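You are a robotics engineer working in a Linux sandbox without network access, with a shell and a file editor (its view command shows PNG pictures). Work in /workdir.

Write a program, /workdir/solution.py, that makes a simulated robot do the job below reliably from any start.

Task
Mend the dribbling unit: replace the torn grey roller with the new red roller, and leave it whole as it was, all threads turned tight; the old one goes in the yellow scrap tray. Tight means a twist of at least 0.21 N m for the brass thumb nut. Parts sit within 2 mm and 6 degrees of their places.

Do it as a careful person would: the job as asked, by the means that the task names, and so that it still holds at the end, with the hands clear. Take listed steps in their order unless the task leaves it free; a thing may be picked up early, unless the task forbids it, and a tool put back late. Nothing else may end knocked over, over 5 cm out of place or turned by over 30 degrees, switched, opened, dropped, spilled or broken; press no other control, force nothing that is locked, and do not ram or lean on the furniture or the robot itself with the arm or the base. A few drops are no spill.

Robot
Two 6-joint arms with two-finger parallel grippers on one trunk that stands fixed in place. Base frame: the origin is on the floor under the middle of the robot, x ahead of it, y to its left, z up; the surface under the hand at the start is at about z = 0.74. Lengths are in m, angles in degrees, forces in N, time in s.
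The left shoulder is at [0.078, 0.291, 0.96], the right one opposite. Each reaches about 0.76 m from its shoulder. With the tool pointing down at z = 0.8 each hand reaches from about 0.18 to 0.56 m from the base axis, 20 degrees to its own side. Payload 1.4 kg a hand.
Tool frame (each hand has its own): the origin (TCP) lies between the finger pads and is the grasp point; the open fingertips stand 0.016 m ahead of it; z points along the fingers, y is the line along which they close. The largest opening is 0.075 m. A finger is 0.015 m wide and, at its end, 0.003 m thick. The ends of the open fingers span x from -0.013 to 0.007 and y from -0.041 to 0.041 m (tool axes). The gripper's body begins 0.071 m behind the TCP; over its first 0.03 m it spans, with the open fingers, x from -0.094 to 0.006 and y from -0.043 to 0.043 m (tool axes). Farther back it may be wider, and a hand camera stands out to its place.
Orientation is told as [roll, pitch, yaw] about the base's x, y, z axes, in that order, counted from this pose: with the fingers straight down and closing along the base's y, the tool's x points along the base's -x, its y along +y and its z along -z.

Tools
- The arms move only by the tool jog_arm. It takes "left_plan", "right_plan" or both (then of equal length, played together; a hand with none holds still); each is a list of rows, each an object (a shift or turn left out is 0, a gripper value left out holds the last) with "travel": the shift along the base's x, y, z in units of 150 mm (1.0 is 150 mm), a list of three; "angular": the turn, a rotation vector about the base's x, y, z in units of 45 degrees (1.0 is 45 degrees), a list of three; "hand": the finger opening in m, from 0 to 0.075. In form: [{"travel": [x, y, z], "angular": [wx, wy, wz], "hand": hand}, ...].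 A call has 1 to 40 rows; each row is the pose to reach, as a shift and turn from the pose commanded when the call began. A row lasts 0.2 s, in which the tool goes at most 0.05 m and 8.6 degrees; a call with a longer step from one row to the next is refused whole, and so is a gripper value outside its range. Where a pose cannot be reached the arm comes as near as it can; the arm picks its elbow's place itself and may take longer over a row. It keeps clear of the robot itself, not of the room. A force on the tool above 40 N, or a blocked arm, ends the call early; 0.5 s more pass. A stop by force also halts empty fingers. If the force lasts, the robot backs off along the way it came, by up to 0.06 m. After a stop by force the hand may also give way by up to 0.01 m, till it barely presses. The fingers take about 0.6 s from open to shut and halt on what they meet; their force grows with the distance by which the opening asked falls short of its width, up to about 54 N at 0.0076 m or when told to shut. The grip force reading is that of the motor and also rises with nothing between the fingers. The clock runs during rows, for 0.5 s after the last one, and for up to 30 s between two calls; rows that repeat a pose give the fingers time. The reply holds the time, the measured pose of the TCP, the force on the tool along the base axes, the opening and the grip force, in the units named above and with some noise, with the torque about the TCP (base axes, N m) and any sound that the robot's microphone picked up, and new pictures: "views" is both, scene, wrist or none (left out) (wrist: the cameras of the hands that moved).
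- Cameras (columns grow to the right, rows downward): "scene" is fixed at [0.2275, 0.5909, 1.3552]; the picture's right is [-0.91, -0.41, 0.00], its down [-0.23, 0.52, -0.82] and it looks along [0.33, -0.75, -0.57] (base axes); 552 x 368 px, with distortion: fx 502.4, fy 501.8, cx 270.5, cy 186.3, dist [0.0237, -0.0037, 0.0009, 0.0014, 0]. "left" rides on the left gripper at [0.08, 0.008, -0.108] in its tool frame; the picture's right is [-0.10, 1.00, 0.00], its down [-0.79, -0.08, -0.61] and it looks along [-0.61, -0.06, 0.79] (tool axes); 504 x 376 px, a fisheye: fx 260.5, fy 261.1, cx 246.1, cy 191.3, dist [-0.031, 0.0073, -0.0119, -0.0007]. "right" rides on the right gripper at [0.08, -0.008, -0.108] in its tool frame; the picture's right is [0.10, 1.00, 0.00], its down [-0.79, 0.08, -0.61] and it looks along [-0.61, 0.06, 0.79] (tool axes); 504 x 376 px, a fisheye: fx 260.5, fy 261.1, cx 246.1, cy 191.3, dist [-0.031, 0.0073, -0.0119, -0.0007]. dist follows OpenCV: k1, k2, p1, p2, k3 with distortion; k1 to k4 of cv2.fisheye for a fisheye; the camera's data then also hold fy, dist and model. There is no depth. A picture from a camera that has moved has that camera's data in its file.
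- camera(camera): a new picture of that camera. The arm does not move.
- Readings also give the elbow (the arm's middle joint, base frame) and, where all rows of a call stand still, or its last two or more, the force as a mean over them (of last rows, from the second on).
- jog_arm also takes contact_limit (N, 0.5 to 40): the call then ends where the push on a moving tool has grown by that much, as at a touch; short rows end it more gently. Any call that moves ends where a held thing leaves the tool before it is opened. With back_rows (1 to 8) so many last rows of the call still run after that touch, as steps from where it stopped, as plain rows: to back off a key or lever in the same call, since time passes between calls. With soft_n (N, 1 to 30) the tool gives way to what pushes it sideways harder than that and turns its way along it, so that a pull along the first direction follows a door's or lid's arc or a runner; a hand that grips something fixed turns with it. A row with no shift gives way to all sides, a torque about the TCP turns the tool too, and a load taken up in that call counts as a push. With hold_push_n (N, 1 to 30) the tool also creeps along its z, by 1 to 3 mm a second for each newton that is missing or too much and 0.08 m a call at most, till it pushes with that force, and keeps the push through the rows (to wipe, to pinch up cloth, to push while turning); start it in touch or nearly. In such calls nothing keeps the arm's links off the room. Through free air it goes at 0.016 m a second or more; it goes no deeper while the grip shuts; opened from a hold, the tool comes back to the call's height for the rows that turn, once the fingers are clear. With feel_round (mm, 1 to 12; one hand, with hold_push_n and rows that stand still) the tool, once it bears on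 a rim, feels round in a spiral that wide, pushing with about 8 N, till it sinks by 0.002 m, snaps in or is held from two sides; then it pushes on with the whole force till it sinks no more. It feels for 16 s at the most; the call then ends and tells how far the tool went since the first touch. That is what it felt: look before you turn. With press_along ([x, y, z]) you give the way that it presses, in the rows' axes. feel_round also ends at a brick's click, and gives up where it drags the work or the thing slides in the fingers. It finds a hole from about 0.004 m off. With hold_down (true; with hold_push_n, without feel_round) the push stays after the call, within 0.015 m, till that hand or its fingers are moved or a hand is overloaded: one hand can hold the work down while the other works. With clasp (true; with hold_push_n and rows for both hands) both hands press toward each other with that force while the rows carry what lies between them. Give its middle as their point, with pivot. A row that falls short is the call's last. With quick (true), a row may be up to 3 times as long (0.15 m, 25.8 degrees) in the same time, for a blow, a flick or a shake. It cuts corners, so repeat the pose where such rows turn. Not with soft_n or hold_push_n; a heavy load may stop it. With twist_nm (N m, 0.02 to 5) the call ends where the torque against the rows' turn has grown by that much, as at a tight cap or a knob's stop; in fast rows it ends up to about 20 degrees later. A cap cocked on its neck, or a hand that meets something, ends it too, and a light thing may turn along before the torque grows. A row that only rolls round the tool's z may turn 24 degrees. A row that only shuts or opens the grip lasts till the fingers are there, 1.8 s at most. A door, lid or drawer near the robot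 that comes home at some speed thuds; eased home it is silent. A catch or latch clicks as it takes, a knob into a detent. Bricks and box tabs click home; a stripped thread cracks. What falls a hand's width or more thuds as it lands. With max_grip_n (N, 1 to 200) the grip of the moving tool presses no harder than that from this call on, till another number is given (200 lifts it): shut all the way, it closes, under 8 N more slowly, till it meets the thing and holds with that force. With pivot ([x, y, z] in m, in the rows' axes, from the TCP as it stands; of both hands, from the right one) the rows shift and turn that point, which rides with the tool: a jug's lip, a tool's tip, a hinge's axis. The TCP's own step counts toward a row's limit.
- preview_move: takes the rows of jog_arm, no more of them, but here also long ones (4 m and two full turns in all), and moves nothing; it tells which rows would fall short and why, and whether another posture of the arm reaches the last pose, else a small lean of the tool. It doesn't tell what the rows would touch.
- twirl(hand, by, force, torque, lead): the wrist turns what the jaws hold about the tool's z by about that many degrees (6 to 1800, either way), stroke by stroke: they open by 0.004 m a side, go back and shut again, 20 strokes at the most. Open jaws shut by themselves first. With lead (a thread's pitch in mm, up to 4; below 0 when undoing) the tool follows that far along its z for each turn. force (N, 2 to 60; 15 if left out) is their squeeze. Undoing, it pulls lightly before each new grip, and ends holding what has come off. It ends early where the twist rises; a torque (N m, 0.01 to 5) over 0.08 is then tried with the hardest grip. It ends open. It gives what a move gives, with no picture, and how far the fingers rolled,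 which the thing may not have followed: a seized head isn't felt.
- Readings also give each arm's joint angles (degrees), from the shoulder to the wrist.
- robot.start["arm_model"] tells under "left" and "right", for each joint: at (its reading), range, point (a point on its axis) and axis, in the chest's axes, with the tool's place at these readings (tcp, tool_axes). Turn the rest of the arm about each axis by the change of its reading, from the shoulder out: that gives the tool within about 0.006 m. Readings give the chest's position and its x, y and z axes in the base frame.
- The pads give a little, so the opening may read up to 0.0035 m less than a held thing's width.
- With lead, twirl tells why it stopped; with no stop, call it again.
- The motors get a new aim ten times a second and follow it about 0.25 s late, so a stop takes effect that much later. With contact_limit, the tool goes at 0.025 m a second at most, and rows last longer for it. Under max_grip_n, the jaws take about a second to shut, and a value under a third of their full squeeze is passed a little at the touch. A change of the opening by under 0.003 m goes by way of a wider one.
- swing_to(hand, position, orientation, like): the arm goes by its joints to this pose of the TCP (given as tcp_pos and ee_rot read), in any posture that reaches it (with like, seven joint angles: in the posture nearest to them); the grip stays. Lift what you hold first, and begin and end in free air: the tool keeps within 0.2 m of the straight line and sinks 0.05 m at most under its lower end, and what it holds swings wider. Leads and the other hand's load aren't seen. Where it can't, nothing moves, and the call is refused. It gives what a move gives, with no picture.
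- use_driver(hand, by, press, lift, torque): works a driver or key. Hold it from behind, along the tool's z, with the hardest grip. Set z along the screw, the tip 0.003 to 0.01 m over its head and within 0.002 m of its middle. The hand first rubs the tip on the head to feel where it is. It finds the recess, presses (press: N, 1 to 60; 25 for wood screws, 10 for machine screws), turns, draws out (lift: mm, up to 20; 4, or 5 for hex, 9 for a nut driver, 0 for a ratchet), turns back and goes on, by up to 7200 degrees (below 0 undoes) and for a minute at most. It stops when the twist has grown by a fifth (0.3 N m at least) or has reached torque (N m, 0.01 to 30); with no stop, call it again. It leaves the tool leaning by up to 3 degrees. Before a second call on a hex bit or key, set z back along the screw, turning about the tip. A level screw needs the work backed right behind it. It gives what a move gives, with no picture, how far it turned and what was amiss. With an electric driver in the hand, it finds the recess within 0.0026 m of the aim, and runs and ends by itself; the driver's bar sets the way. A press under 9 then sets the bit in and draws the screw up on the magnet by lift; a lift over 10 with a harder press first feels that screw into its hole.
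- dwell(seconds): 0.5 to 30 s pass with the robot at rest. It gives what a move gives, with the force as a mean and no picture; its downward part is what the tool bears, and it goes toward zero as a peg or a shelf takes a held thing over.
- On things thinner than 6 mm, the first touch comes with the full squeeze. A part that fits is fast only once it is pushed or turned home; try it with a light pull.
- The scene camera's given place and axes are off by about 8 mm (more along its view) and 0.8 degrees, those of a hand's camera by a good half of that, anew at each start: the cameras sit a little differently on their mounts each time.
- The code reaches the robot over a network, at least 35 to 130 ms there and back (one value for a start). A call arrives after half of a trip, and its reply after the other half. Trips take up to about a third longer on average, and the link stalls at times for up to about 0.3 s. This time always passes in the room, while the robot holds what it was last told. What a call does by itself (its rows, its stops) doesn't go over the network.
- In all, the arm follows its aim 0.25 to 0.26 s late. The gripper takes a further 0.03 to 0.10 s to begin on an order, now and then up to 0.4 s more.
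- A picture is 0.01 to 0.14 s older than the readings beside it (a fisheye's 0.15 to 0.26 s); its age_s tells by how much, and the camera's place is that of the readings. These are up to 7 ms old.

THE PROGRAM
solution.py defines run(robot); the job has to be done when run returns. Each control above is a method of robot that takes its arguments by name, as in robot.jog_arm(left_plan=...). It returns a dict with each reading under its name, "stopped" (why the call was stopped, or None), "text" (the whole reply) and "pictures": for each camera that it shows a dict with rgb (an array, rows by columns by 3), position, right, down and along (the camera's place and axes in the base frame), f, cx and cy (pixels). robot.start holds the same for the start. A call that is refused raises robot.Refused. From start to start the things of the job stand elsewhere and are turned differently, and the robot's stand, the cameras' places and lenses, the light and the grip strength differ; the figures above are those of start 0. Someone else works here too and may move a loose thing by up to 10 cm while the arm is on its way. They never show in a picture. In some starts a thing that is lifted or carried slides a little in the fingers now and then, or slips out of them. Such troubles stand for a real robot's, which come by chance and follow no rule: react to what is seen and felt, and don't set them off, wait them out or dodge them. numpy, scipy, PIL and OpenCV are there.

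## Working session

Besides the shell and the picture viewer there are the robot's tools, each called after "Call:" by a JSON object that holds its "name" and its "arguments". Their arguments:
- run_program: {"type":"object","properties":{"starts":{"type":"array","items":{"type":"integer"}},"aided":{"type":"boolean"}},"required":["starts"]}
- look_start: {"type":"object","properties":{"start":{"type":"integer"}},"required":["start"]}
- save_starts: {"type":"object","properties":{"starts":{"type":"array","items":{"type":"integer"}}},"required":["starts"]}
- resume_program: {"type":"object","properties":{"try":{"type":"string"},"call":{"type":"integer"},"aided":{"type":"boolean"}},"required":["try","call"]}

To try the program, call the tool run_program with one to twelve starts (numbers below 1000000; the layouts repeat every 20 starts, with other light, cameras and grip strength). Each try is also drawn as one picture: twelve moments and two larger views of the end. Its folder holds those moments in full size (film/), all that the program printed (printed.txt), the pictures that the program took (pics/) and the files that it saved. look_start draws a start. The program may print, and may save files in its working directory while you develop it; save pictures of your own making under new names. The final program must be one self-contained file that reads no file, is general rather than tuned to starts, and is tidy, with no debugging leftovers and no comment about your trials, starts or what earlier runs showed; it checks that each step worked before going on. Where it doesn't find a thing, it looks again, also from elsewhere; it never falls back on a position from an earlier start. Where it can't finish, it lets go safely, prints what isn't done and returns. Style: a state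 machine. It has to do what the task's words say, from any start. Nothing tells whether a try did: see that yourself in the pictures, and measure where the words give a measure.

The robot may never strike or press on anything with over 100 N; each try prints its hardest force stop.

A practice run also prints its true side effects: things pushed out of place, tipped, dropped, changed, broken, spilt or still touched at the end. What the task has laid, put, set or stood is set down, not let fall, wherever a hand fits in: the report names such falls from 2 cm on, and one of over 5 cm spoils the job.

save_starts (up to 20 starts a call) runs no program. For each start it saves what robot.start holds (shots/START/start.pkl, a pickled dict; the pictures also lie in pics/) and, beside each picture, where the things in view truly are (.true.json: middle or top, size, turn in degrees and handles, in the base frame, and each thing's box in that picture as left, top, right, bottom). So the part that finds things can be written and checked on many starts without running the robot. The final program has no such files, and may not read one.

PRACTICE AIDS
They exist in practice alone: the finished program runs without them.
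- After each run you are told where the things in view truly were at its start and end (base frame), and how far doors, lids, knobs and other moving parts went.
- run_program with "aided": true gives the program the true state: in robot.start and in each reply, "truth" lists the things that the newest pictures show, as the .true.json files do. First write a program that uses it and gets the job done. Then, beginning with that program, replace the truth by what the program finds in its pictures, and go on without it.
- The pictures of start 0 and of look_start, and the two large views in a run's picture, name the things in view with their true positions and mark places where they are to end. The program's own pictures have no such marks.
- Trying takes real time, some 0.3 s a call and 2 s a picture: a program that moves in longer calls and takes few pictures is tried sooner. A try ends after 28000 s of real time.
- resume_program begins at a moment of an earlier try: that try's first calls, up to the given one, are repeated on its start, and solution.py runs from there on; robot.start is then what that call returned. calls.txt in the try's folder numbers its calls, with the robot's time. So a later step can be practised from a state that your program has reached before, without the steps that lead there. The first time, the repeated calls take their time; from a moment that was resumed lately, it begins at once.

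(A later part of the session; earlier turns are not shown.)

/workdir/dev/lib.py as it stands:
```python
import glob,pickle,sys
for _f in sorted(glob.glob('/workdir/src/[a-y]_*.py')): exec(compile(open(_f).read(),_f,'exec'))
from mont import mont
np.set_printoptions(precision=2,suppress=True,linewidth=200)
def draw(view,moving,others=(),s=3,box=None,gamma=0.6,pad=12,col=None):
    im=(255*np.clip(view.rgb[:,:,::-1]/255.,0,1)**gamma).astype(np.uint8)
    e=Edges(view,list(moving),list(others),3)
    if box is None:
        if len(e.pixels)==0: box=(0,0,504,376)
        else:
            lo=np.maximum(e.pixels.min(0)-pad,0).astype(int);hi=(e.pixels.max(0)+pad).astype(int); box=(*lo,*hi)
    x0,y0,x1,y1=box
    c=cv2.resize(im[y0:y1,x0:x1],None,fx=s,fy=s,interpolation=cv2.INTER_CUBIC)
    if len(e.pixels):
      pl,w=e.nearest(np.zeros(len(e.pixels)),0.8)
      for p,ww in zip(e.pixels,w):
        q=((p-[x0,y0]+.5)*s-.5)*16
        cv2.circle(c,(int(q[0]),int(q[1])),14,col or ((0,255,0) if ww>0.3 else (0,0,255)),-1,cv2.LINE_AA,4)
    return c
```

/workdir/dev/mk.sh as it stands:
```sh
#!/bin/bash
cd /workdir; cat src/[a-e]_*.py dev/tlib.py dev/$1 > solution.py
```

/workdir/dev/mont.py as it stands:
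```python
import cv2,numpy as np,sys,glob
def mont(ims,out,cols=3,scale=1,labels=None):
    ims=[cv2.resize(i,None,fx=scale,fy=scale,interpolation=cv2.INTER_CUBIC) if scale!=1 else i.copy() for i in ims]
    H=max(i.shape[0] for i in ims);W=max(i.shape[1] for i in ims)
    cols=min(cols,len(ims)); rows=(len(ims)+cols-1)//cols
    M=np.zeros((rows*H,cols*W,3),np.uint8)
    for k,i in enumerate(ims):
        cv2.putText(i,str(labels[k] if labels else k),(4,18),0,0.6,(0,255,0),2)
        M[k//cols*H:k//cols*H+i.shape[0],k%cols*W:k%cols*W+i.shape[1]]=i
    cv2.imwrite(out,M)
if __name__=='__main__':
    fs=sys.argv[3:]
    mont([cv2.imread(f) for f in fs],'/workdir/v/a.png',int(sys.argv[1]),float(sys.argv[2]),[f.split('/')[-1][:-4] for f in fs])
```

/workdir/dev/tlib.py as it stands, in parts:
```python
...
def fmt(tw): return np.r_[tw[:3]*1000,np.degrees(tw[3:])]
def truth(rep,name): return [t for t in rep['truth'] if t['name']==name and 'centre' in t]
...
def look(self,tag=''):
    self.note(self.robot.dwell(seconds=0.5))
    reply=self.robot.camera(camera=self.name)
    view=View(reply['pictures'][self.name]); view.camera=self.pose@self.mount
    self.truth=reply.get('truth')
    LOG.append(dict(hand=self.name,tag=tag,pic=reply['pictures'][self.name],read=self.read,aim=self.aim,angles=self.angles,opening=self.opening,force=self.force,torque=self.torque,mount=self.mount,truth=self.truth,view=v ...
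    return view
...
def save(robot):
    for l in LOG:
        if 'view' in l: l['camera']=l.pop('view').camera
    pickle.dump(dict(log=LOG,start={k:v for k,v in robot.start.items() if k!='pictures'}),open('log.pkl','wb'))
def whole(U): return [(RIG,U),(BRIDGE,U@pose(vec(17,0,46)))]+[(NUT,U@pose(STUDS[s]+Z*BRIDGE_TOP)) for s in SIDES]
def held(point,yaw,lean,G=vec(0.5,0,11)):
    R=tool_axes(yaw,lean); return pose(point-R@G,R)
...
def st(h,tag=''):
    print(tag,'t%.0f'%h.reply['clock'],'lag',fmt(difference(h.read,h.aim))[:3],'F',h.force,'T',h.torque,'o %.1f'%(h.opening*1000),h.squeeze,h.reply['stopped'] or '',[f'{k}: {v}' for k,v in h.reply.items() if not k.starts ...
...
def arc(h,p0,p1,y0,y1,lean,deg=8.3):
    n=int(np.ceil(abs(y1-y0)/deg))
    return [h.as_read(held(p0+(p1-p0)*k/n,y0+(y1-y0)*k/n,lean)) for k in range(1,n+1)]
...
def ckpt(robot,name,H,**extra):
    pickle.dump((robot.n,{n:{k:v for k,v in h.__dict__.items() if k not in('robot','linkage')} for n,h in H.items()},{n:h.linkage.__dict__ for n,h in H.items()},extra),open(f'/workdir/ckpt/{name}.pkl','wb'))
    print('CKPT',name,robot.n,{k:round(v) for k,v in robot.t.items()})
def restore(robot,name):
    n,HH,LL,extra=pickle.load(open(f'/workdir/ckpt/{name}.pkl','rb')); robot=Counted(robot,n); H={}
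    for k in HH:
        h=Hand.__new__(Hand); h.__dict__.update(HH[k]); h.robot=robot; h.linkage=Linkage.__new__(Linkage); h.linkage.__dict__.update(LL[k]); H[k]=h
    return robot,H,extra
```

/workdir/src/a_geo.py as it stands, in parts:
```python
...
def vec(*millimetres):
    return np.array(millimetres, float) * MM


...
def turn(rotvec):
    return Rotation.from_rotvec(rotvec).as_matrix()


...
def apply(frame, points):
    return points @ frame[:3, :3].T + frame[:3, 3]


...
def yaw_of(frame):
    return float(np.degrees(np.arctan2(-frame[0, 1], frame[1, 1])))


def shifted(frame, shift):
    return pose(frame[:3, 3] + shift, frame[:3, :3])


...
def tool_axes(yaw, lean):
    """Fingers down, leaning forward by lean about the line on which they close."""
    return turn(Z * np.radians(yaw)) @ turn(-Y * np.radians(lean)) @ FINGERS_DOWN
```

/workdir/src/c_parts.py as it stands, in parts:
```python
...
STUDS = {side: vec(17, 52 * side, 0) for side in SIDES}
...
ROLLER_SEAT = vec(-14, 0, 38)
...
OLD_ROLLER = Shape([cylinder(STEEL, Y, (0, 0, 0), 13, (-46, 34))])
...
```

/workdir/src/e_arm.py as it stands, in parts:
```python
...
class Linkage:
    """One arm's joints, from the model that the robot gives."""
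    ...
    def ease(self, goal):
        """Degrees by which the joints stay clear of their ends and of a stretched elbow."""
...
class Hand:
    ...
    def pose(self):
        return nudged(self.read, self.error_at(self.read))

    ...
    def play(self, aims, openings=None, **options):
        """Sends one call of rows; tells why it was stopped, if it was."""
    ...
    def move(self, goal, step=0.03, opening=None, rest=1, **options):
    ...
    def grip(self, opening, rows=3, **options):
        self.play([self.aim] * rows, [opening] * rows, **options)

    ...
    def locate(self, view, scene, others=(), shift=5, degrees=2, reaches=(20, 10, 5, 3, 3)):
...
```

```bash
cd /workdir; python3 dev/mont.py 2 1.5 runs/007_start2/pics/013_left.png runs/007_start2/pics/020_left.png runs/007_start2/pics/030_left.png runs/008_start2/pics/062_left.png
```

```text
(no output)
```

View /workdir/v/a.png

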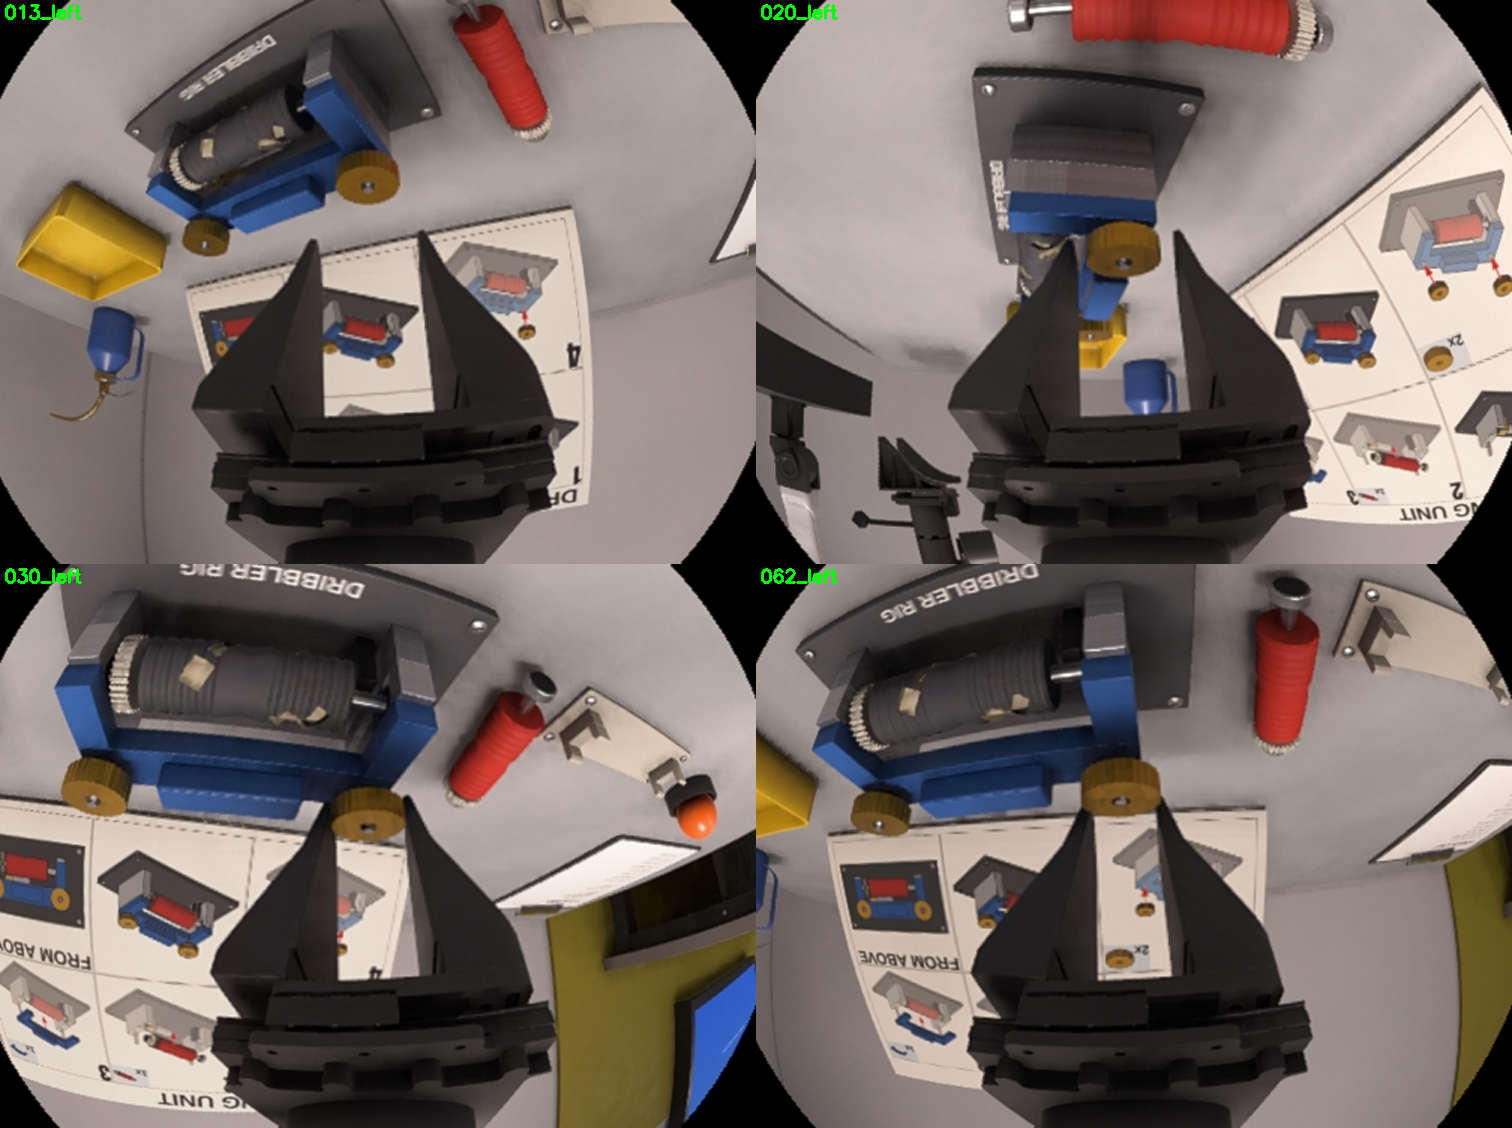

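```bash
cd /workdir; cat > dev/p7.py <<'EOF'
def run(robot):
    robot,H,E=restore(robot,'off1'); h=H['left']; U=E['U']; old=[(OLD_ROLLER,U@pose(ROLLER_SEAT))]
    c=apply(U,STUDS[1]+Z*0.0655); d=c-h.linkage.points[0]; rad=np.degrees(np.arctan2(d[1],d[0])); lean=30
    y0,y1=rad-60,rad+60
    h.grip(0.0375,1)
    y=yaw_of(h.aim); back=arc(h,c,c,y,y0,lean,15)
    total=0; last=110
    for k in range(45):
        A=arc(h,c,c,y0,y1,lean,15)
        rows=back+[back[-1]]*2+A; ops=[0.0375]*(len(back)+1)+[0.022]*(1+len(A))
        t=time.time()
        h.play(rows,ops,quick=True); st(h,str(k)); T=truth(h.reply,'brass thumb nut')[0]
        total+=(T['yaw']-last)%360; last=T['yaw']
        print('     ',T['centre'],T['yaw'],T['tilt'],T['foot_top_z'],'dz %.1f'%((h.pose[2,3]-held(c,y1,lean)[2,3])*1000),'turns %.2f'%((total+560)/360),'real %.0f'%(time.time()-t))
        if T['centre'][2]>0.8205 or h.reply['stopped']: break
        z=h.read[2,3]; h.play([shifted(h.aim,Z*0.005)]*2); st(h,'  pull'); T2=truth(h.reply,'brass thumb nut')[0]; print('     ',(h.read[2,3]-z)*1000,T2['centre'],T2['tilt'])
        if T2['centre'][2]-T['centre'][2]>0.0015: break
        c[2]=T['centre'][2]
        back=[h.aim]+arc(h,c,c,y1,y0,lean,15)
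    h.look()
    ckpt(robot,'off2',H,U=U,c=c,y1=y1)
    save(robot)
EOF
dev/mk.sh p7.py; tail -3 runs/008_start2/calls.txt
```

```text
47 82.2 s jog_arm
48 83.2 s dwell
49 83.3 s camera
```

Call:
{"name": "resume_program", "arguments": {"try": "008_start2", "call": 49, "aided": true}}

```text
start 2: the program ran to its end; ended at 180 s after 35 calls; force stops 0; side effects: drib nut is still touched; picture: runs/009_start2/film.png
truly, at the start (base frame, m): new red roller middle [0.512, 0.177, 0.753], turned 9.0 degrees; blue clamp bridge middle [0.491, 0.05, 0.797], turned -90.0 degrees; brass thumb nut middle [0.507, 0.102, 0.803], turned -90.0 degrees; brass thumb nut middle [0.507, -0.002, 0.803], turned -90.0 degrees; torn grey roller middle [0.476, 0.05, 0.778], turned -90.0 degrees; yellow scrap tray top [0.5, -0.21, 0.744], turned -90.0 degrees; sponge middle [0.24, 0.27, 0.756]; yellow scrap tray middle [0.5, -0.21, 0.757], turned -90.0 degrees; orange ball middle [0.49, 0.4, 0.765], turned -90.0 degrees
truly, at the end (base frame, m): new red roller middle [0.512, 0.177, 0.753], turned 9.0 degrees; blue clamp bridge middle [0.491, 0.05, 0.797], turned -90.0 degrees; brass thumb nut middle [0.506, 0.102, 0.811], turned -77.0 degrees; brass thumb nut middle [0.507, -0.002, 0.803], turned -90.0 degrees; torn grey roller middle [0.476, 0.05, 0.778], turned -90.0 degrees; leaflet middle [0.755, -0.008, 0.873], turned -95.0 degrees; orange ball middle [0.49, 0.4, 0.765], turned -90.0 degrees; yellow scrap tray middle [0.5, -0.21, 0.757], turned -90.0 degrees; sponge middle [0.24, 0.27, 0.756]; oil can middle [0.64, -0.45, 0.833], turned 60.0 degrees
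ll t138 lag [ -4.81  -1.98  -4.29] F [ -3.40   4.90  -5.70] T [  0.15   0.18  -0.04] o 26.5 31.8  
      1.1999999999999789 [0.507, 0.102, 0.807] 0
9 t142 lag [ -3.41  -2.18  -0.69] F [ -0.10   3.20  -0.10] T [  0.22   0.47  -0.07] o 26.9 32.5  
      [0.507, 0.102, 0.808] 124.0 0 [0.801, 0.815] dz -0.7 turns 4.59 real 9
  pull t143 lag [ -4.41  -1.68  -4.69] F [ -3.00   6.60  -6.00] T [  0.16   0.31  -0.09] o 27.2 33.3  
      1.0000000000000009 [0.507, 0.102, 0.808] 0
10 t148 lag [ -4.01  -2.68  -1.19] F [ -0.70   2.20   0.60] T [  0.20   0.40  -0.08] o 26.2 31.8  
      [0.507, 0.102, 0.808] -152.0 0 [0.801, 0.815] dz -1.2 turns 4.83 real 8
  pull t149 lag [ -4.71  -2.58  -5.29] F [ -4.10   5.80  -6.90] T [  0.09   0.05  -0.04] o 26.2 31.6  
      0.9000000000000119 [0.507, 0.102, 0.808] 0
11 t154 lag [ -3.71  -2.58  -0.79] F [ -1.00   3.00  -0.10] T [  0.30   0.47  -0.04] o 27.2 32.9  
      [0.507, 0.102, 0.808] -68.0 0 [0.801, 0.815] dz -0.8 turns 5.06 real 10
  pull t155 lag [ -4.71  -1.78  -4.99] F [ -3.70   5.10  -5.50] T [  0.24   0.30  -0.06] o 27.2 33.1  
      0.8000000000000229 [0.507, 0.102, 0.808] 0
12 t160 lag [ -4.11  -3.28  -0.89] F [ -0.50   2.00  -0.30] T [  0.34   0.42  -0.06] o 26.2 31.9  
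      [0.507, 0.102, 0.808] 28.0 0 [0.801, 0.815] dz -0.9 turns 5.33 real 9
  pull t161 lag [ -5.21  -2.68  -4.99] F [ -0.40   2.40  -3.40] T [  0.23   0.37  -0.05] o 26.4 31.9  
      0.9000000000000119 [0.507, 0.102, 0.808] 0
13 t166 lag [ -4.41  -2.28  -1.39] F [ -2.20   2.50   0.70] T [  0.34   0.43  -0.04] o 27.1 33.0  
      [0.507, 0.102, 0.809] 114.0 0 [0.801, 0.816] dz -1.4 turns 5.57 real 9
  pull t167 lag [ -5.01  -2.38  -5.29] F [ -2.20   5.50  -6.50] T [  0.29   0.37  -0.06] o 27.2 33.5  
      1.0999999999999899 [0.507, 0.102, 0.809] 0
14 t172 lag [ -3.91  -2.88  -0.89] F [ -1.40   3.60   0.30] T [  0.21   0.41  -0.04] o 26.5 32.9  
      [0.507, 0.102, 0.809] -153.0 0 [0.802, 0.816] dz -0.9 turns 5.83 real 8
  pull t173 lag [ -4.71  -2.48  -4.99] F [ -4.60   5.60  -6.60] T [  0.14   0.13  -0.08] o 26.2 32.4  
      0.9000000000000119 [0.507, 0.102, 0.809] 0
15 t178 lag [ -3.91  -2.08  -0.59] F [ -2.00   2.80   0.90] T [  0.05  -0.08  -0.02] o 26.1 31.5  
      [0.507, 0.102, 0.809] -80.0 2 [0.802, 0.817] dz -0.6 turns 6.03 real 8
  pull t178 lag [ -5.11  -1.78  -3.09] F [ -3.20   5.00  -1.20] T [ -0.01  -0.02  -0.03] o 26.1 32.0  
      2.4999999999999467 [0.506, 0.102, 0.811] 3
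CKPT off2 84 {'jog_arm': 192, 'dwell': 2, 'camera': 2}
```

```bash
cd /workdir; cat runs/009_start2/printed.txt | cut -c1-200 | head -40; ls runs/009_start2/pics; python3 dev/mont.py 1 2.5 runs/009_start2/pics/*left.png; tail -3 runs/009_start2/calls.txt
```

```text
0 t89 lag [ -3.71  -2.48  -0.59] F [ -1.60   2.10   1.10] T [  0.27   0.48  -0.09] o 26.2 33.5  
      [0.507, 0.102, 0.805] -81.0 0 [0.798, 0.812] dz -0.6 turns 2.02 real 12
  pull t90 lag [ -4.71  -1.98  -4.49] F [ -1.50   4.70  -5.90] T [  0.20   0.35  -0.10] o 26.1 33.3  
      1.0999999999999899 [0.507, 0.102, 0.805] 0
1 t95 lag [ -4.21  -2.18  -0.39] F [ -2.40   3.50   0.90] T [  0.28   0.42  -0.08] o 26.1 33.1  
      [0.507, 0.102, 0.805] 28.0 0 [0.798, 0.812] dz -0.4 turns 2.33 real 11
  pull t96 lag [ -4.81  -2.18  -4.29] F [ -2.50   3.70  -4.20] T [  0.21   0.34  -0.07] o 26.1 32.8  
      1.0999999999999899 [0.507, 0.102, 0.805] 0
2 t101 lag [ -3.51  -2.28  -0.09] F [ -0.40   2.50   1.30] T [  0.24   0.43  -0.06] o 26.2 33.2  
      [0.507, 0.102, 0.806] 135.0 0 [0.799, 0.813] dz -0.1 turns 2.62 real 10
  pull t102 lag [ -4.71  -1.78  -3.99] F [ -4.00   5.30  -5.20] T [  0.13   0.08  -0.02] o 26.1 32.4  
      1.0999999999999899 [0.507, 0.102, 0.806] 0
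3 t107 lag [ -3.71  -3.08  -0.59] F [ -1.10   2.10   0.80] T [  0.22   0.46  -0.08] o 26.4 32.6  
      [0.507, 0.102, 0.806] -118.0 0 [0.799, 0.813] dz -0.6 turns 2.92 real 9
  pull t108 lag [ -4.81  -2.58  -4.29] F [  2.70  -0.30  -1.60] T [  0.17   0.36  -0.08] o 26.2 32.1  
      1.2999999999999678 [0.507, 0.102, 0.806] 0
4 t113 lag [ -5.31  -3.58  -0.49] F [ -2.70   2.80   0.10] T [  0.15   0.34  -0.08] o 26.3 31.2  
      [0.507, 0.102, 0.806] -10.0 0 [0.799, 0.813] dz -0.5 turns 3.22 real 10
  pull t114 lag [ -5.51  -3.58  -4.49] F [ -3.70   4.20  -5.30] T [  0.04   0.08  -0.05] o 26.3 30.5  
      1.0000000000000009 [0.507, 0.102, 0.806] 0
5 t119 lag [ -4.01  -3.28  -0.79] F [ -1.10   2.60   0.10] T [  0.19   0.50  -0.06] o 27.1 33.6  
      [0.507, 0.102, 0.806] 84.0 0 [0.799, 0.813] dz -0.8 turns 3.48 real 9
  pull t120 lag [ -4.91  -2.68  -4.59] F [  1.60   2.00  -4.70] T [  0.18   0.25  -0.06] o 27.2 33.8  
      1.2000000000000899 [0.507, 0.102, 0.806] 0
6 t124 lag [ -3.81  -2.58  -1.19] F [  1.00   2.30   0.80] T [  0.28   0.39  -0.09] o 26.8 32.5  
      [0.507, 0.102, 0.807] -176.0 0 [0.8, 0.814] dz -1.2 turns 3.76 real 8
  pull t125 lag [ -4.61  -2.18  -4.99] F [ -1.80   5.10  -6.40] T [  0.25   0.40  -0.09] o 26.9 32.9  
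      1.1999999999999789 [0.507, 0.102, 0.807] 0
7 t130 lag [ -3.91  -3.38  -1.29] F [ -0.90   1.60   0.20] T [  0.27   0.39  -0.07] o 26.4 30.7  
      [0.507, 0.102, 0.807] -80.0 0 [0.8, 0.814] dz -1.3 turns 4.03 real 10
  pull t131 lag [ -4.91  -2.78  -5.59] F [ -2.60   3.50  -6.30] T [  0.24   0.36  -0.09] o 26.0 30.9  
      0.7000000000000339 [0.507, 0.102, 0.807] 0
8 t137 lag [ -3.61  -2.88  -0.49] F [ -1.00   2.30   1.40] T [  0.17   0.44  -0.09] o 26.2 33.0  
      [0.507, 0.102, 0.807] 26.0 0 [0.8, 0.814] dz -0.5 turns 4.32 real 11
  pull t138 lag [ -4.81  -1.98  -4.29] F [ -3.40   4.90  -5.70] T [  0.15   0.18  -0.04] o 26.5 31.8  
      1.1999999999999789 [0.507, 0.102, 0.807] 0
9 t142 lag [ -3.41  -2.18  -0.69] F [ -0.10   3.20  -0.10] T [  0.22   0.47  -0.07] o 26.9 32.5  
      [0.507, 0.102, 0.808] 124.0 0 [0.801, 0.815] dz -0.7 turns 4.59 real 9
  pull t143 lag [ -4.41  -1.68  -4.69] F [ -3.00   6.60  -6.00] T [  0.16   0.31  -0.09] o 27.2 33.3  
      1.0000000000000009 [0.507, 0.102, 0.808] 0
064_left.json
064_left.png
110_left.json
110_left.png
82 178.5 s jog_arm
83 179.6 s dwell
84 179.7 s camera
```

View /workdir/v/a.png

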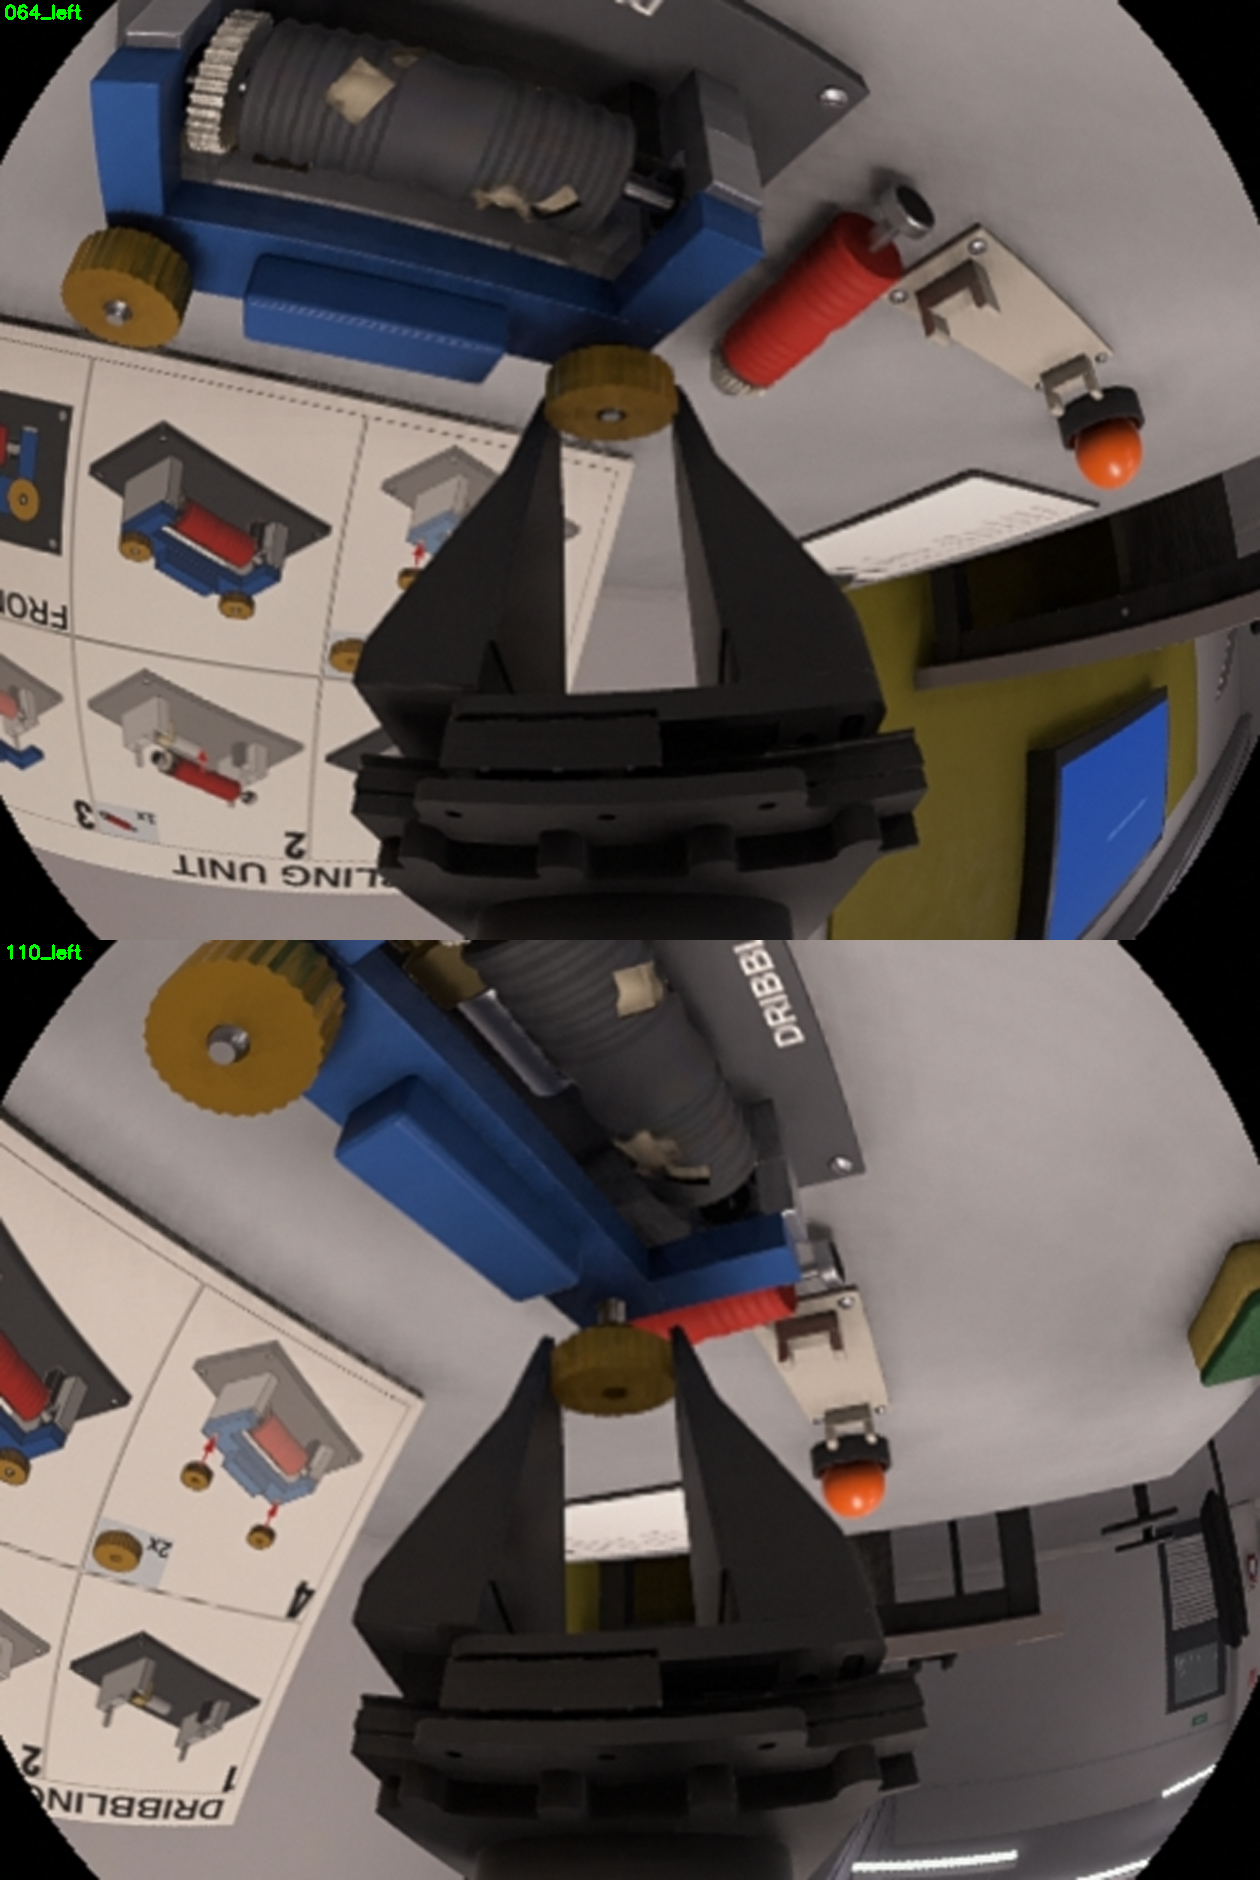

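```bash
cd /workdir/dev; cat > q1.py <<'EOF'
from lib import *
S=pickle.load(open('/workdir/shots/2/start.pkl','rb'))
chest=pose(S["chest position"], np.array(S["chest axes"]).T)
L={n:Linkage(S['arm_model'][n],chest) for n in ('left','right')}
print(np.degrees(L['left'].limits)); print(L['left'].points); print(L['left'].axes)
print(np.degrees(L['right'].limits))
def held(point,R,G=vec(0.5,0,11)): return pose(point-R@G,R)
for U in [(0.49,0.05),(0.54,0.10),(0.49,0.10),(0.49,-0.05),(0.49,0.15)]:
    o=np.array([*U,0.74]); print('unit',U)
    for n in L:
        for nm,p in (('nut+',vec(17,52,65)),('nut-',vec(17,-52,65))):
            out=[]
            for lean in (25,30,35,40):
                ok=[y for y in range(-150,151,5) if L[n].ease(held(o+p,tool_axes(y,lean)))>3]
                out.append((lean,ok[0],ok[-1]) if ok else None)
            print('  ',n,nm,out)
        print('  ',n,'rib',[round(L[n].ease(held(o+vec(17,0,62),tool_axes(0,l)))) for l in (10,20,30,40)])
        for tilt in (0,15,30):
            y=-90 if n=='left' else 90
            print('  ',n,'roller tilt',tilt,[round(L[n].ease(held(o+vec(-14,0,38),turn(-Y*np.radians(tilt))@tool_axes(y,l)))) for l in (0,10,20,30,40)],'other way',[round(L[n].ease(held(o+vec(-14,0,38),turn(-Y*np.radians(tilt))@tool_axes(-y,l)))) for l in (-30,-20,-10,0)])
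EOF
python3 q1.py
```

```text
[[-148.  -88.    2.  -88.    2. -118.]
 [ 173.  118.  175.   88.  178.  118.]]
[[0.06 0.3  0.92]
 [0.08 0.29 0.96]
 [0.13 0.26 1.22]
 [0.35 0.14 1.23]
 [0.38 0.12 1.15]
 [0.35 0.14 1.12]]
[[ 0.    0.   -1.  ]
 [ 0.49  0.87  0.  ]
 [ 0.49  0.87  0.  ]
 [ 0.49  0.87  0.  ]
 [ 0.87 -0.49  0.01]
 [-0.    0.01  1.  ]]
[[-148.  -88.    2.  -88.    2. -118.]
 [ 173.  118.  175.   88.  178.  118.]]
unit (0.49, 0.05)
   left nut+ [(25, -130, 85), (30, -125, 75), (35, -120, 70), (40, -115, 70)]
   left nut- [(25, -100, 35), (30, -105, 40), (35, -105, 40), (40, -110, 40)]
   left rib [11, 36, 53, 66]
   left roller tilt 0 [17, 32, 43, 52, 51] other way [9, 7, 5, 2]
   left roller tilt 15 [46, 57, 59, 57, 56] other way [9, 7, 4, -90]
   left roller tilt 30 [65, 62, 58, 55, 53] other way [10, 8, 4, -90]
   right nut+ [None, (30, 20, 65), (35, 5, 80), (40, -5, 90)]
   right nut- [(25, -35, 105), (30, -40, 105), (35, -40, 110), (40, -40, 110)]
   right rib [-90, -90, 22, 40]
   right roller tilt 0 [-90, -90, 12, 31, 43] other way [-90, -90, -90, -90]
   right roller tilt 15 [-1, 27, 43, 54, 62] other way [-90, -90, -90, -90]
   right roller tilt 30 [33, 49, 61, 64, 62] other way [-90, -90, -90, -90]
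unit (0.54, 0.1)
   left nut+ [(25, -100, 70), (30, -100, 70), (35, -100, 65), (40, -100, 65)]
   left nut- [(25, -80, 25), (30, -85, 35), (35, -90, 40), (40, -95, 40)]
   left rib [-90, 24, 46, 61]
   left roller tilt 0 [0, 19, 29, 37, 43] other way [18, 15, 13, 10]
   left roller tilt 15 [41, 50, 51, 49, 47] other way [18, 15, 12, 8]
   left roller tilt 30 [57, 53, 50, 48, 45] other way [18, 16, 12, 8]
   right nut+ [None, None, None, None]
   right nut- [None, (30, 25, 45), (35, 0, 70), (40, -10, 80)]
   right rib [-90, -90, -90, -90]
   right roller tilt 0 [-90, -90, -90, -90, -13] other way [-90, -90, -90, -90]
   right roller tilt 15 [-90, -90, -90, 19, 33] other way [-90, -90, -90, -90]
   right roller tilt 30 [-90, 8, 31, 44, 53] other way [-90, -90, -90, -90]
unit (0.49, 0.1)
   left nut+ [(25, -125, 90), (30, -120, 85), (35, -120, 85), (40, -115, 80)]
   left nut- [(25, -120, 60), (30, -115, 60), (35, -115, 55), (40, -115, 55)]
   left rib [27, 47, 62, 70]
   left roller tilt 0 [29, 37, 45, 51, 49] other way [17, 14, 11, 8]
   left roller tilt 15 [54, 57, 54, 51, 49] other way [16, 13, 10, 6]
   left roller tilt 30 [61, 57, 53, 50, 47] other way [17, 14, 10, 6]
   right nut+ [None, None, None, (40, 20, 70)]
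   right nut- [(25, -5, 80), (30, -15, 90), (35, -20, 100), (40, -25, 100)]
   right rib [-90, -90, -90, 19]
   right roller tilt 0 [-90, -90, -90, 11, 31] other way [-90, -90, -90, -90]
   right roller tilt 15 [-90, -11, 25, 41, 52] other way [-90, -90, -90, -90]
   right roller tilt 30 [2, 31, 47, 58, 66] other way [-90, -90, -90, -90]
unit (0.49, -0.05)
   left nut+ [(25, -105, 35), (30, -105, 40), (35, -110, 40), (40, -110, 40)]
   left nut- [None, (30, -65, -20), (35, -80, -5), (40, -90, 5)]
   left rib [-90, -90, 22, 41]
   left roller tilt 0 [-90, -90, 12, 31, 43] other way [-90, -90, -90, -90]
   left roller tilt 15 [-1, 27, 43, 54, 63] other way [-90, -90, -90, -90]
   left roller tilt 30 [33, 49, 61, 64, 62] other way [-90, -90, -90, -90]
   right nut+ [(25, -35, 100), (30, -40, 105), (35, -40, 105), (40, -40, 110)]
   right nut- [(25, -85, 130), (30, -75, 125), (35, -70, 120), (40, -70, 115)]
   right rib [11, 36, 53, 66]
   right roller tilt 0 [17, 32, 43, 51, 51] other way [9, 7, 5, 2]
   right roller tilt 15 [46, 57, 59, 57, 56] other way [9, 7, 4, -90]
   right roller tilt 30 [65, 62, 58, 55, 53] other way [10, 8, 4, -90]
unit (0.49, 0.15)
   left nut+ [(25, -120, 95), (30, -115, 90), (35, -115, 90), (40, -110, 85)]
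   left nut- [(25, -130, 80), (30, -125, 75), (35, -120, 70), (40, -115, 70)]
   left rib [36, 54, 70, 63]
   left roller tilt 0 [34, 40, 45, 43, 40] other way [24, 21, 18, 14]
   left roller tilt 15 [55, 51, 47, 44, 41] other way [24, 21, 17, 13]
   left roller tilt 30 [55, 51, 47, 44, 40] other way [24, 21, 17, 12]
   right nut+ [None, None, None, None]
   right nut- [None, (30, 15, 65), (35, 0, 85), (40, -10, 90)]
   right rib [-90, -90, -90, -90]
   right roller tilt 0 [-90, -90, -90, -90, 10] other way [-90, -90, -90, -90]
   right roller tilt 15 [-90, -90, -90, 21, 37] other way [-90, -90, -90, -90]
   right roller tilt 30 [-90, -7, 27, 43, 53] other way [-90, -90, -90, -90]
```

```bash
cd /workdir; cat > dev/p8.py <<'EOF'
def nuts(h): return [(t['centre'],t['yaw'],t['tilt']) for t in truth(h.reply,'brass thumb nut')]
def park(h,p,y,lean,zs):
    h.move(held(p+Z*0.1,y,lean)); h.move(held(p+Z*(zs+0.012),y,lean)); st(h,'above')
    s=h.move(held(p+Z*(zs-0.008),y,lean),step=0.002,contact_limit=4); st(h,'down'); print(s, (apply(h.pose,vec(0.5,0,11))-p)*1000)
def run(robot):
    robot,H,E=restore(robot,'off2'); h=H['left']; U=E['U']; old=[(OLD_ROLLER,U@pose(ROLLER_SEAT))]; c=E['c']; y1=E['y1']; lean=30
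    h.move(held(c+Z*0.03,y1,lean),step=0.005); st(h,'lift'); print(nuts(h))
    h.move(held(c+Z*0.03,0,lean)); h.look('nut in hand')
    p=np.array([0.38,0.16,0.74]); park(h,p,-20,lean,0.0095); print(nuts(h))
    h.look('nut on table held')
    h.grip(0.045); print(nuts(h)); h.move(held(p+Z*0.05,-20,lean)); h.look('nut on table')
    h.move(held(p+Z*0.11,-20,lean))
    c=apply(U,STUDS[-1]+Z*0.0655); d=c-h.linkage.points[0]; rad=np.degrees(np.arctan2(d[1],d[0])); y0,y1=rad-65,rad+65
    h.move(held(c+Z*0.04,rad,lean),opening=0.0375); f=h.locate(h.look(),whole(U)[:3],old); print(f.match,fmt(h.offset))
    h.move(held(c+Z*0.015,y0,lean)); h.move(held(c,y0,lean),step=0.008); back=[h.aim]
    total=0; last=-90
    for k in range(30):
        deg=15 if k<10 else 20
        A=arc(h,c,c,y0,y1,lean,deg)
        rows=back+[back[-1]]*(2+k%2)+A; ops=[0.0375]*(len(back)+1+k%2)+[0.018]*(1+len(A))
        t=time.time()
        h.play(rows,ops,quick=True); st(h,str(k)); T=min(truth(h.reply,'brass thumb nut'),key=lambda t:t['centre'][1])
        total+=(T['yaw']-last)%360; step=(T['yaw']-last)%360; last=T['yaw']
        print('     ',T['centre'],T['yaw'],T['tilt'],'dz %.1f'%((h.pose[2,3]-held(c,y1,lean)[2,3])*1000),'turns %.2f'%(total/360),step,'real %.0f'%(time.time()-t))
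        if total>6.5*360 or h.reply['stopped']: break
        c[2]=T['centre'][2]
        back=[h.aim]+arc(h,c,c,y1,y0,lean,deg)
    h.move(held(c+Z*0.03,y1,lean),step=0.005); st(h,'lift'); print(nuts(h))
    p=np.array([0.38,0.10,0.74]); park(h,p,-20,lean,0.0095); print(nuts(h))
    h.grip(0.045); print(nuts(h)); h.move(held(p+Z*0.11,-20,lean))
    b=apply(U,vec(17,0,64))
    h.move(held(b+Z*0.04,0,lean),opening=0.07); f=h.locate(h.look('bridge'),whole(U)[:2],old); print(f.match,fmt(h.offset))
    ckpt(robot,'nutsoff',H,U=U)
    save(robot)
EOF
dev/mk.sh p8.py
```

```text
(no output)
```

Call:
{"name": "resume_program", "arguments": {"try": "009_start2", "call": 84, "aided": true}}

```text
start 2: the program ran to its end; ended at 266 s after 38 calls; force stops 0; side effects: none; picture: runs/010_start2/film.png
truly, at the start (base frame, m): new red roller middle [0.512, 0.177, 0.753], turned 9.0 degrees; blue clamp bridge middle [0.491, 0.05, 0.797], turned -90.0 degrees; brass thumb nut middle [0.507, 0.102, 0.803], turned -90.0 degrees; brass thumb nut middle [0.507, -0.002, 0.803], turned -90.0 degrees; torn grey roller middle [0.476, 0.05, 0.778], turned -90.0 degrees; yellow scrap tray top [0.5, -0.21, 0.744], turned -90.0 degrees; sponge middle [0.24, 0.27, 0.756]; yellow scrap tray middle [0.5, -0.21, 0.757], turned -90.0 degrees; orange ball middle [0.49, 0.4, 0.765], turned -90.0 degrees
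truly, at the end (base frame, m): new red roller middle [0.512, 0.177, 0.753], turned 9.0 degrees; blue clamp bridge middle [0.491, 0.049, 0.797], turned -89.0 degrees; brass thumb nut middle [0.507, 0.102, 0.809], turned -143.0 degrees; brass thumb nut middle [0.507, -0.002, 0.803], turned -70.0 degrees; torn grey roller middle [0.476, 0.05, 0.778], turned -90.0 degrees; yellow scrap tray top [0.5, -0.21, 0.744], turned -90.0 degrees; leaflet middle [0.755, -0.008, 0.873], turned -95.0 degrees; yellow scrap tray middle [0.5, -0.21, 0.757], turned -90.0 degrees; sponge middle [0.24, 0.27, 0.756]; orange ball middle [0.49, 0.4, 0.765], turned -90.0 degrees; oil can middle [0.64, -0.45, 0.833], turned 60.0 degrees
5 turns 0.35 1.0 real 2
2 t214 lag [-25.15  18.65  -2.27] F [-11.90   6.80   4.70] T [ -0.05   0.05  -0.06] o 17.8 0.1  
      [0.507, -0.002, 0.803] 58.0 0 dz -2.3 turns 0.41 22.0 real 7
3 t220 lag [-25.65  18.75  -3.17] F [-11.50   9.00   4.70] T [  0.00   0.00  -0.11] o 17.2 0.0  
      [0.507, -0.002, 0.803] 35.0 0 dz -3.2 turns 1.35 337.0 real 9
4 t225 lag [-24.65  18.95  -3.27] F [-11.90   8.30   3.60] T [ -0.02   0.01  -0.07] o 17.8 0.1  
      [0.507, -0.002, 0.803] 14.0 0 dz -3.3 turns 2.29 339.0 real 8
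5 t230 lag [-25.65  18.95  -3.27] F [-10.70   7.50   5.20] T [ -0.06   0.05  -0.05] o 17.2 0.2  
      [0.507, -0.002, 0.803] -1.0 0 dz -3.3 turns 3.25 345.0 real 9
6 t236 lag [-25.35  19.05  -3.37] F [-13.40   9.40   3.70] T [ -0.03   0.01  -0.10] o 17.8 0.1  
      [0.507, -0.002, 0.803] -10.0 0 dz -3.4 turns 4.22 351.0 real 9
7 t241 lag [-24.35  18.95  -2.77] F [-11.60   7.80   2.80] T [ -0.03   0.09  -0.10] o 17.1 0.1  
      [0.507, -0.002, 0.803] -30.0 0 dz -2.8 turns 5.17 340.0 real 8
8 t246 lag [-25.35  19.25  -3.57] F [-11.00   8.20   2.50] T [  0.00  -0.01  -0.10] o 17.8 0.1  
      [0.507, -0.002, 0.803] -46.0 0 dz -3.6 turns 6.12 344.0 real 7
9 t252 lag [-25.35  18.45  -3.27] F [-10.80   7.90   2.80] T [ -0.01   0.00  -0.11] o 17.1 0.1  
      [0.507, -0.002, 0.803] -70.0 0 dz -3.3 turns 7.06 336.0 real 7
lift t254 lag [  2.35   1.15  -5.17] F [ -0.70  -0.20  -2.00] T [  0.09   0.04  -0.03] o 18.0 0.0  
[([0.507, 0.102, 0.809], -143.0, 0), ([0.507, -0.002, 0.803], -70.0, 0)]
above t258 lag [  3.47  -1.29  -0.87] F [ -0.40   1.00   2.70] T [  0.01   0.05   0.04] o 18.0 0.0  
down t260 lag [  0.00   0.00   0.00] F [ -3.60   2.80   2.70] T [ -0.04  -0.04   0.01] o 18.0 0.1 stopped in row 10 (left hand): the force on the tool changed by as much as was asked; the commanded pose now lies on the row's line, as far along as the tool got ["stopped in row 10 (left hand): the force on the tool changed by as much as was asked; the commanded pose now lies on the row's line, as far along as the tool got"]
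stopped in row 10 (left hand): the force on the tool changed by as much as was asked; the commanded pose now lies on the row's line, as far along as the tool got [  2.10  -1.26   6.99]
[([0.507, 0.102, 0.809], -143.0, 0), ([0.507, -0.002, 0.803], -70.0, 0)]
[([0.507, 0.102, 0.809], -143.0, 0), ([0.507, -0.002, 0.803], -70.0, 0)]
0.5132741278228032 [ -2.28   2.59  -0.58  -1.38  -0.37   0.78]
CKPT nutsoff 122 {'jog_arm': 106, 'dwell': 9, 'camera': 7}
```

```bash
cd /workdir; cat runs/010_start2/printed.txt | cut -c1-300 | head -20; ls runs/010_start2/pics; python3 dev/mont.py 3 1 runs/010_start2/pics/*left.png
```

```text
lift t181 lag [ -5.21  -4.68 -18.49] F [  1.10   3.90 -19.80] T [ -0.04   0.06  -0.08] o 25.9 29.1  
[([0.507, 0.102, 0.809], -112.0, 0), ([0.507, -0.002, 0.803], -90.0, 0)]
above t188 lag [ -6.14   6.10  -4.79] F [  3.10  -1.90  -1.60] T [  0.03   0.04   0.01] o 21.6 0.1  
down t190 lag [  0.00   0.00   0.00] F [ -3.60   1.20   3.70] T [ -0.03  -0.03  -0.04] o 21.6 0.0 stopped in row 8 (left hand): the force on the tool changed by as much as was asked; the commanded pose now lies on the row's line, as far along as the tool got ["stopped in row 8 (left hand): the force
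stopped in row 8 (left hand): the force on the tool changed by as much as was asked; the commanded pose now lies on the row's line, as far along as the tool got [ -4.67   5.63   8.33]
[([0.507, 0.102, 0.809], -143.0, 0), ([0.507, -0.002, 0.803], -90.0, 0)]
[([0.507, 0.102, 0.809], -143.0, 0), ([0.507, -0.002, 0.803], -90.0, 0)]
0.6233235063160102 [ -0.80   4.24  -1.89  -0.04   1.13   2.41]
0 t208 lag [ -2.35   0.05   2.93] F [ -4.10   2.00   2.60] T [  0.19   0.22  -0.06] o 26.2 47.6  
      [0.507, -0.002, 0.803] 35.0 0 dz 2.9 turns 0.35 125.0 real 5
1 t209 lag [  0.00   0.00   0.00] F [  3.00  -2.10  -0.10] T [  0.01   0.02   0.00] o 37.5 0.0  ["left hand out of reach, approached as far as the arm can: row 1 (row 1: the arm can't take that pose from this posture; short by 0.0 m and 3.0 degrees)"]
      [0.507, -0.002, 0.803] 36.0 0 dz 4.5 turns 0.35 1.0 real 2
2 t214 lag [-25.15  18.65  -2.27] F [-11.90   6.80   4.70] T [ -0.05   0.05  -0.06] o 17.8 0.1  
      [0.507, -0.002, 0.803] 58.0 0 dz -2.3 turns 0.41 22.0 real 7
3 t220 lag [-25.65  18.75  -3.17] F [-11.50   9.00   4.70] T [  0.00   0.00  -0.11] o 17.2 0.0  
      [0.507, -0.002, 0.803] 35.0 0 dz -3.2 turns 1.35 337.0 real 9
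4 t225 lag [-24.65  18.95  -3.27] F [-11.90   8.30   3.60] T [ -0.02   0.01  -0.07] o 17.8 0.1  
      [0.507, -0.002, 0.803] 14.0 0 dz -3.3 turns 2.29 339.0 real 8
5 t230 lag [-25.65  18.95  -3.27] F [-10.70   7.50   5.20] T [ -0.06   0.05  -0.05] o 17.2 0.2  
      [0.507, -0.002, 0.803] -1.0 0 dz -3.3 turns 3.25 345.0 real 9
112_left.json
112_left.png
116_left.json
116_left.png
122_left.json
122_left.png
126_left.json
126_left.png
131_left.json
131_left.png
156_left.json
156_left.png
```

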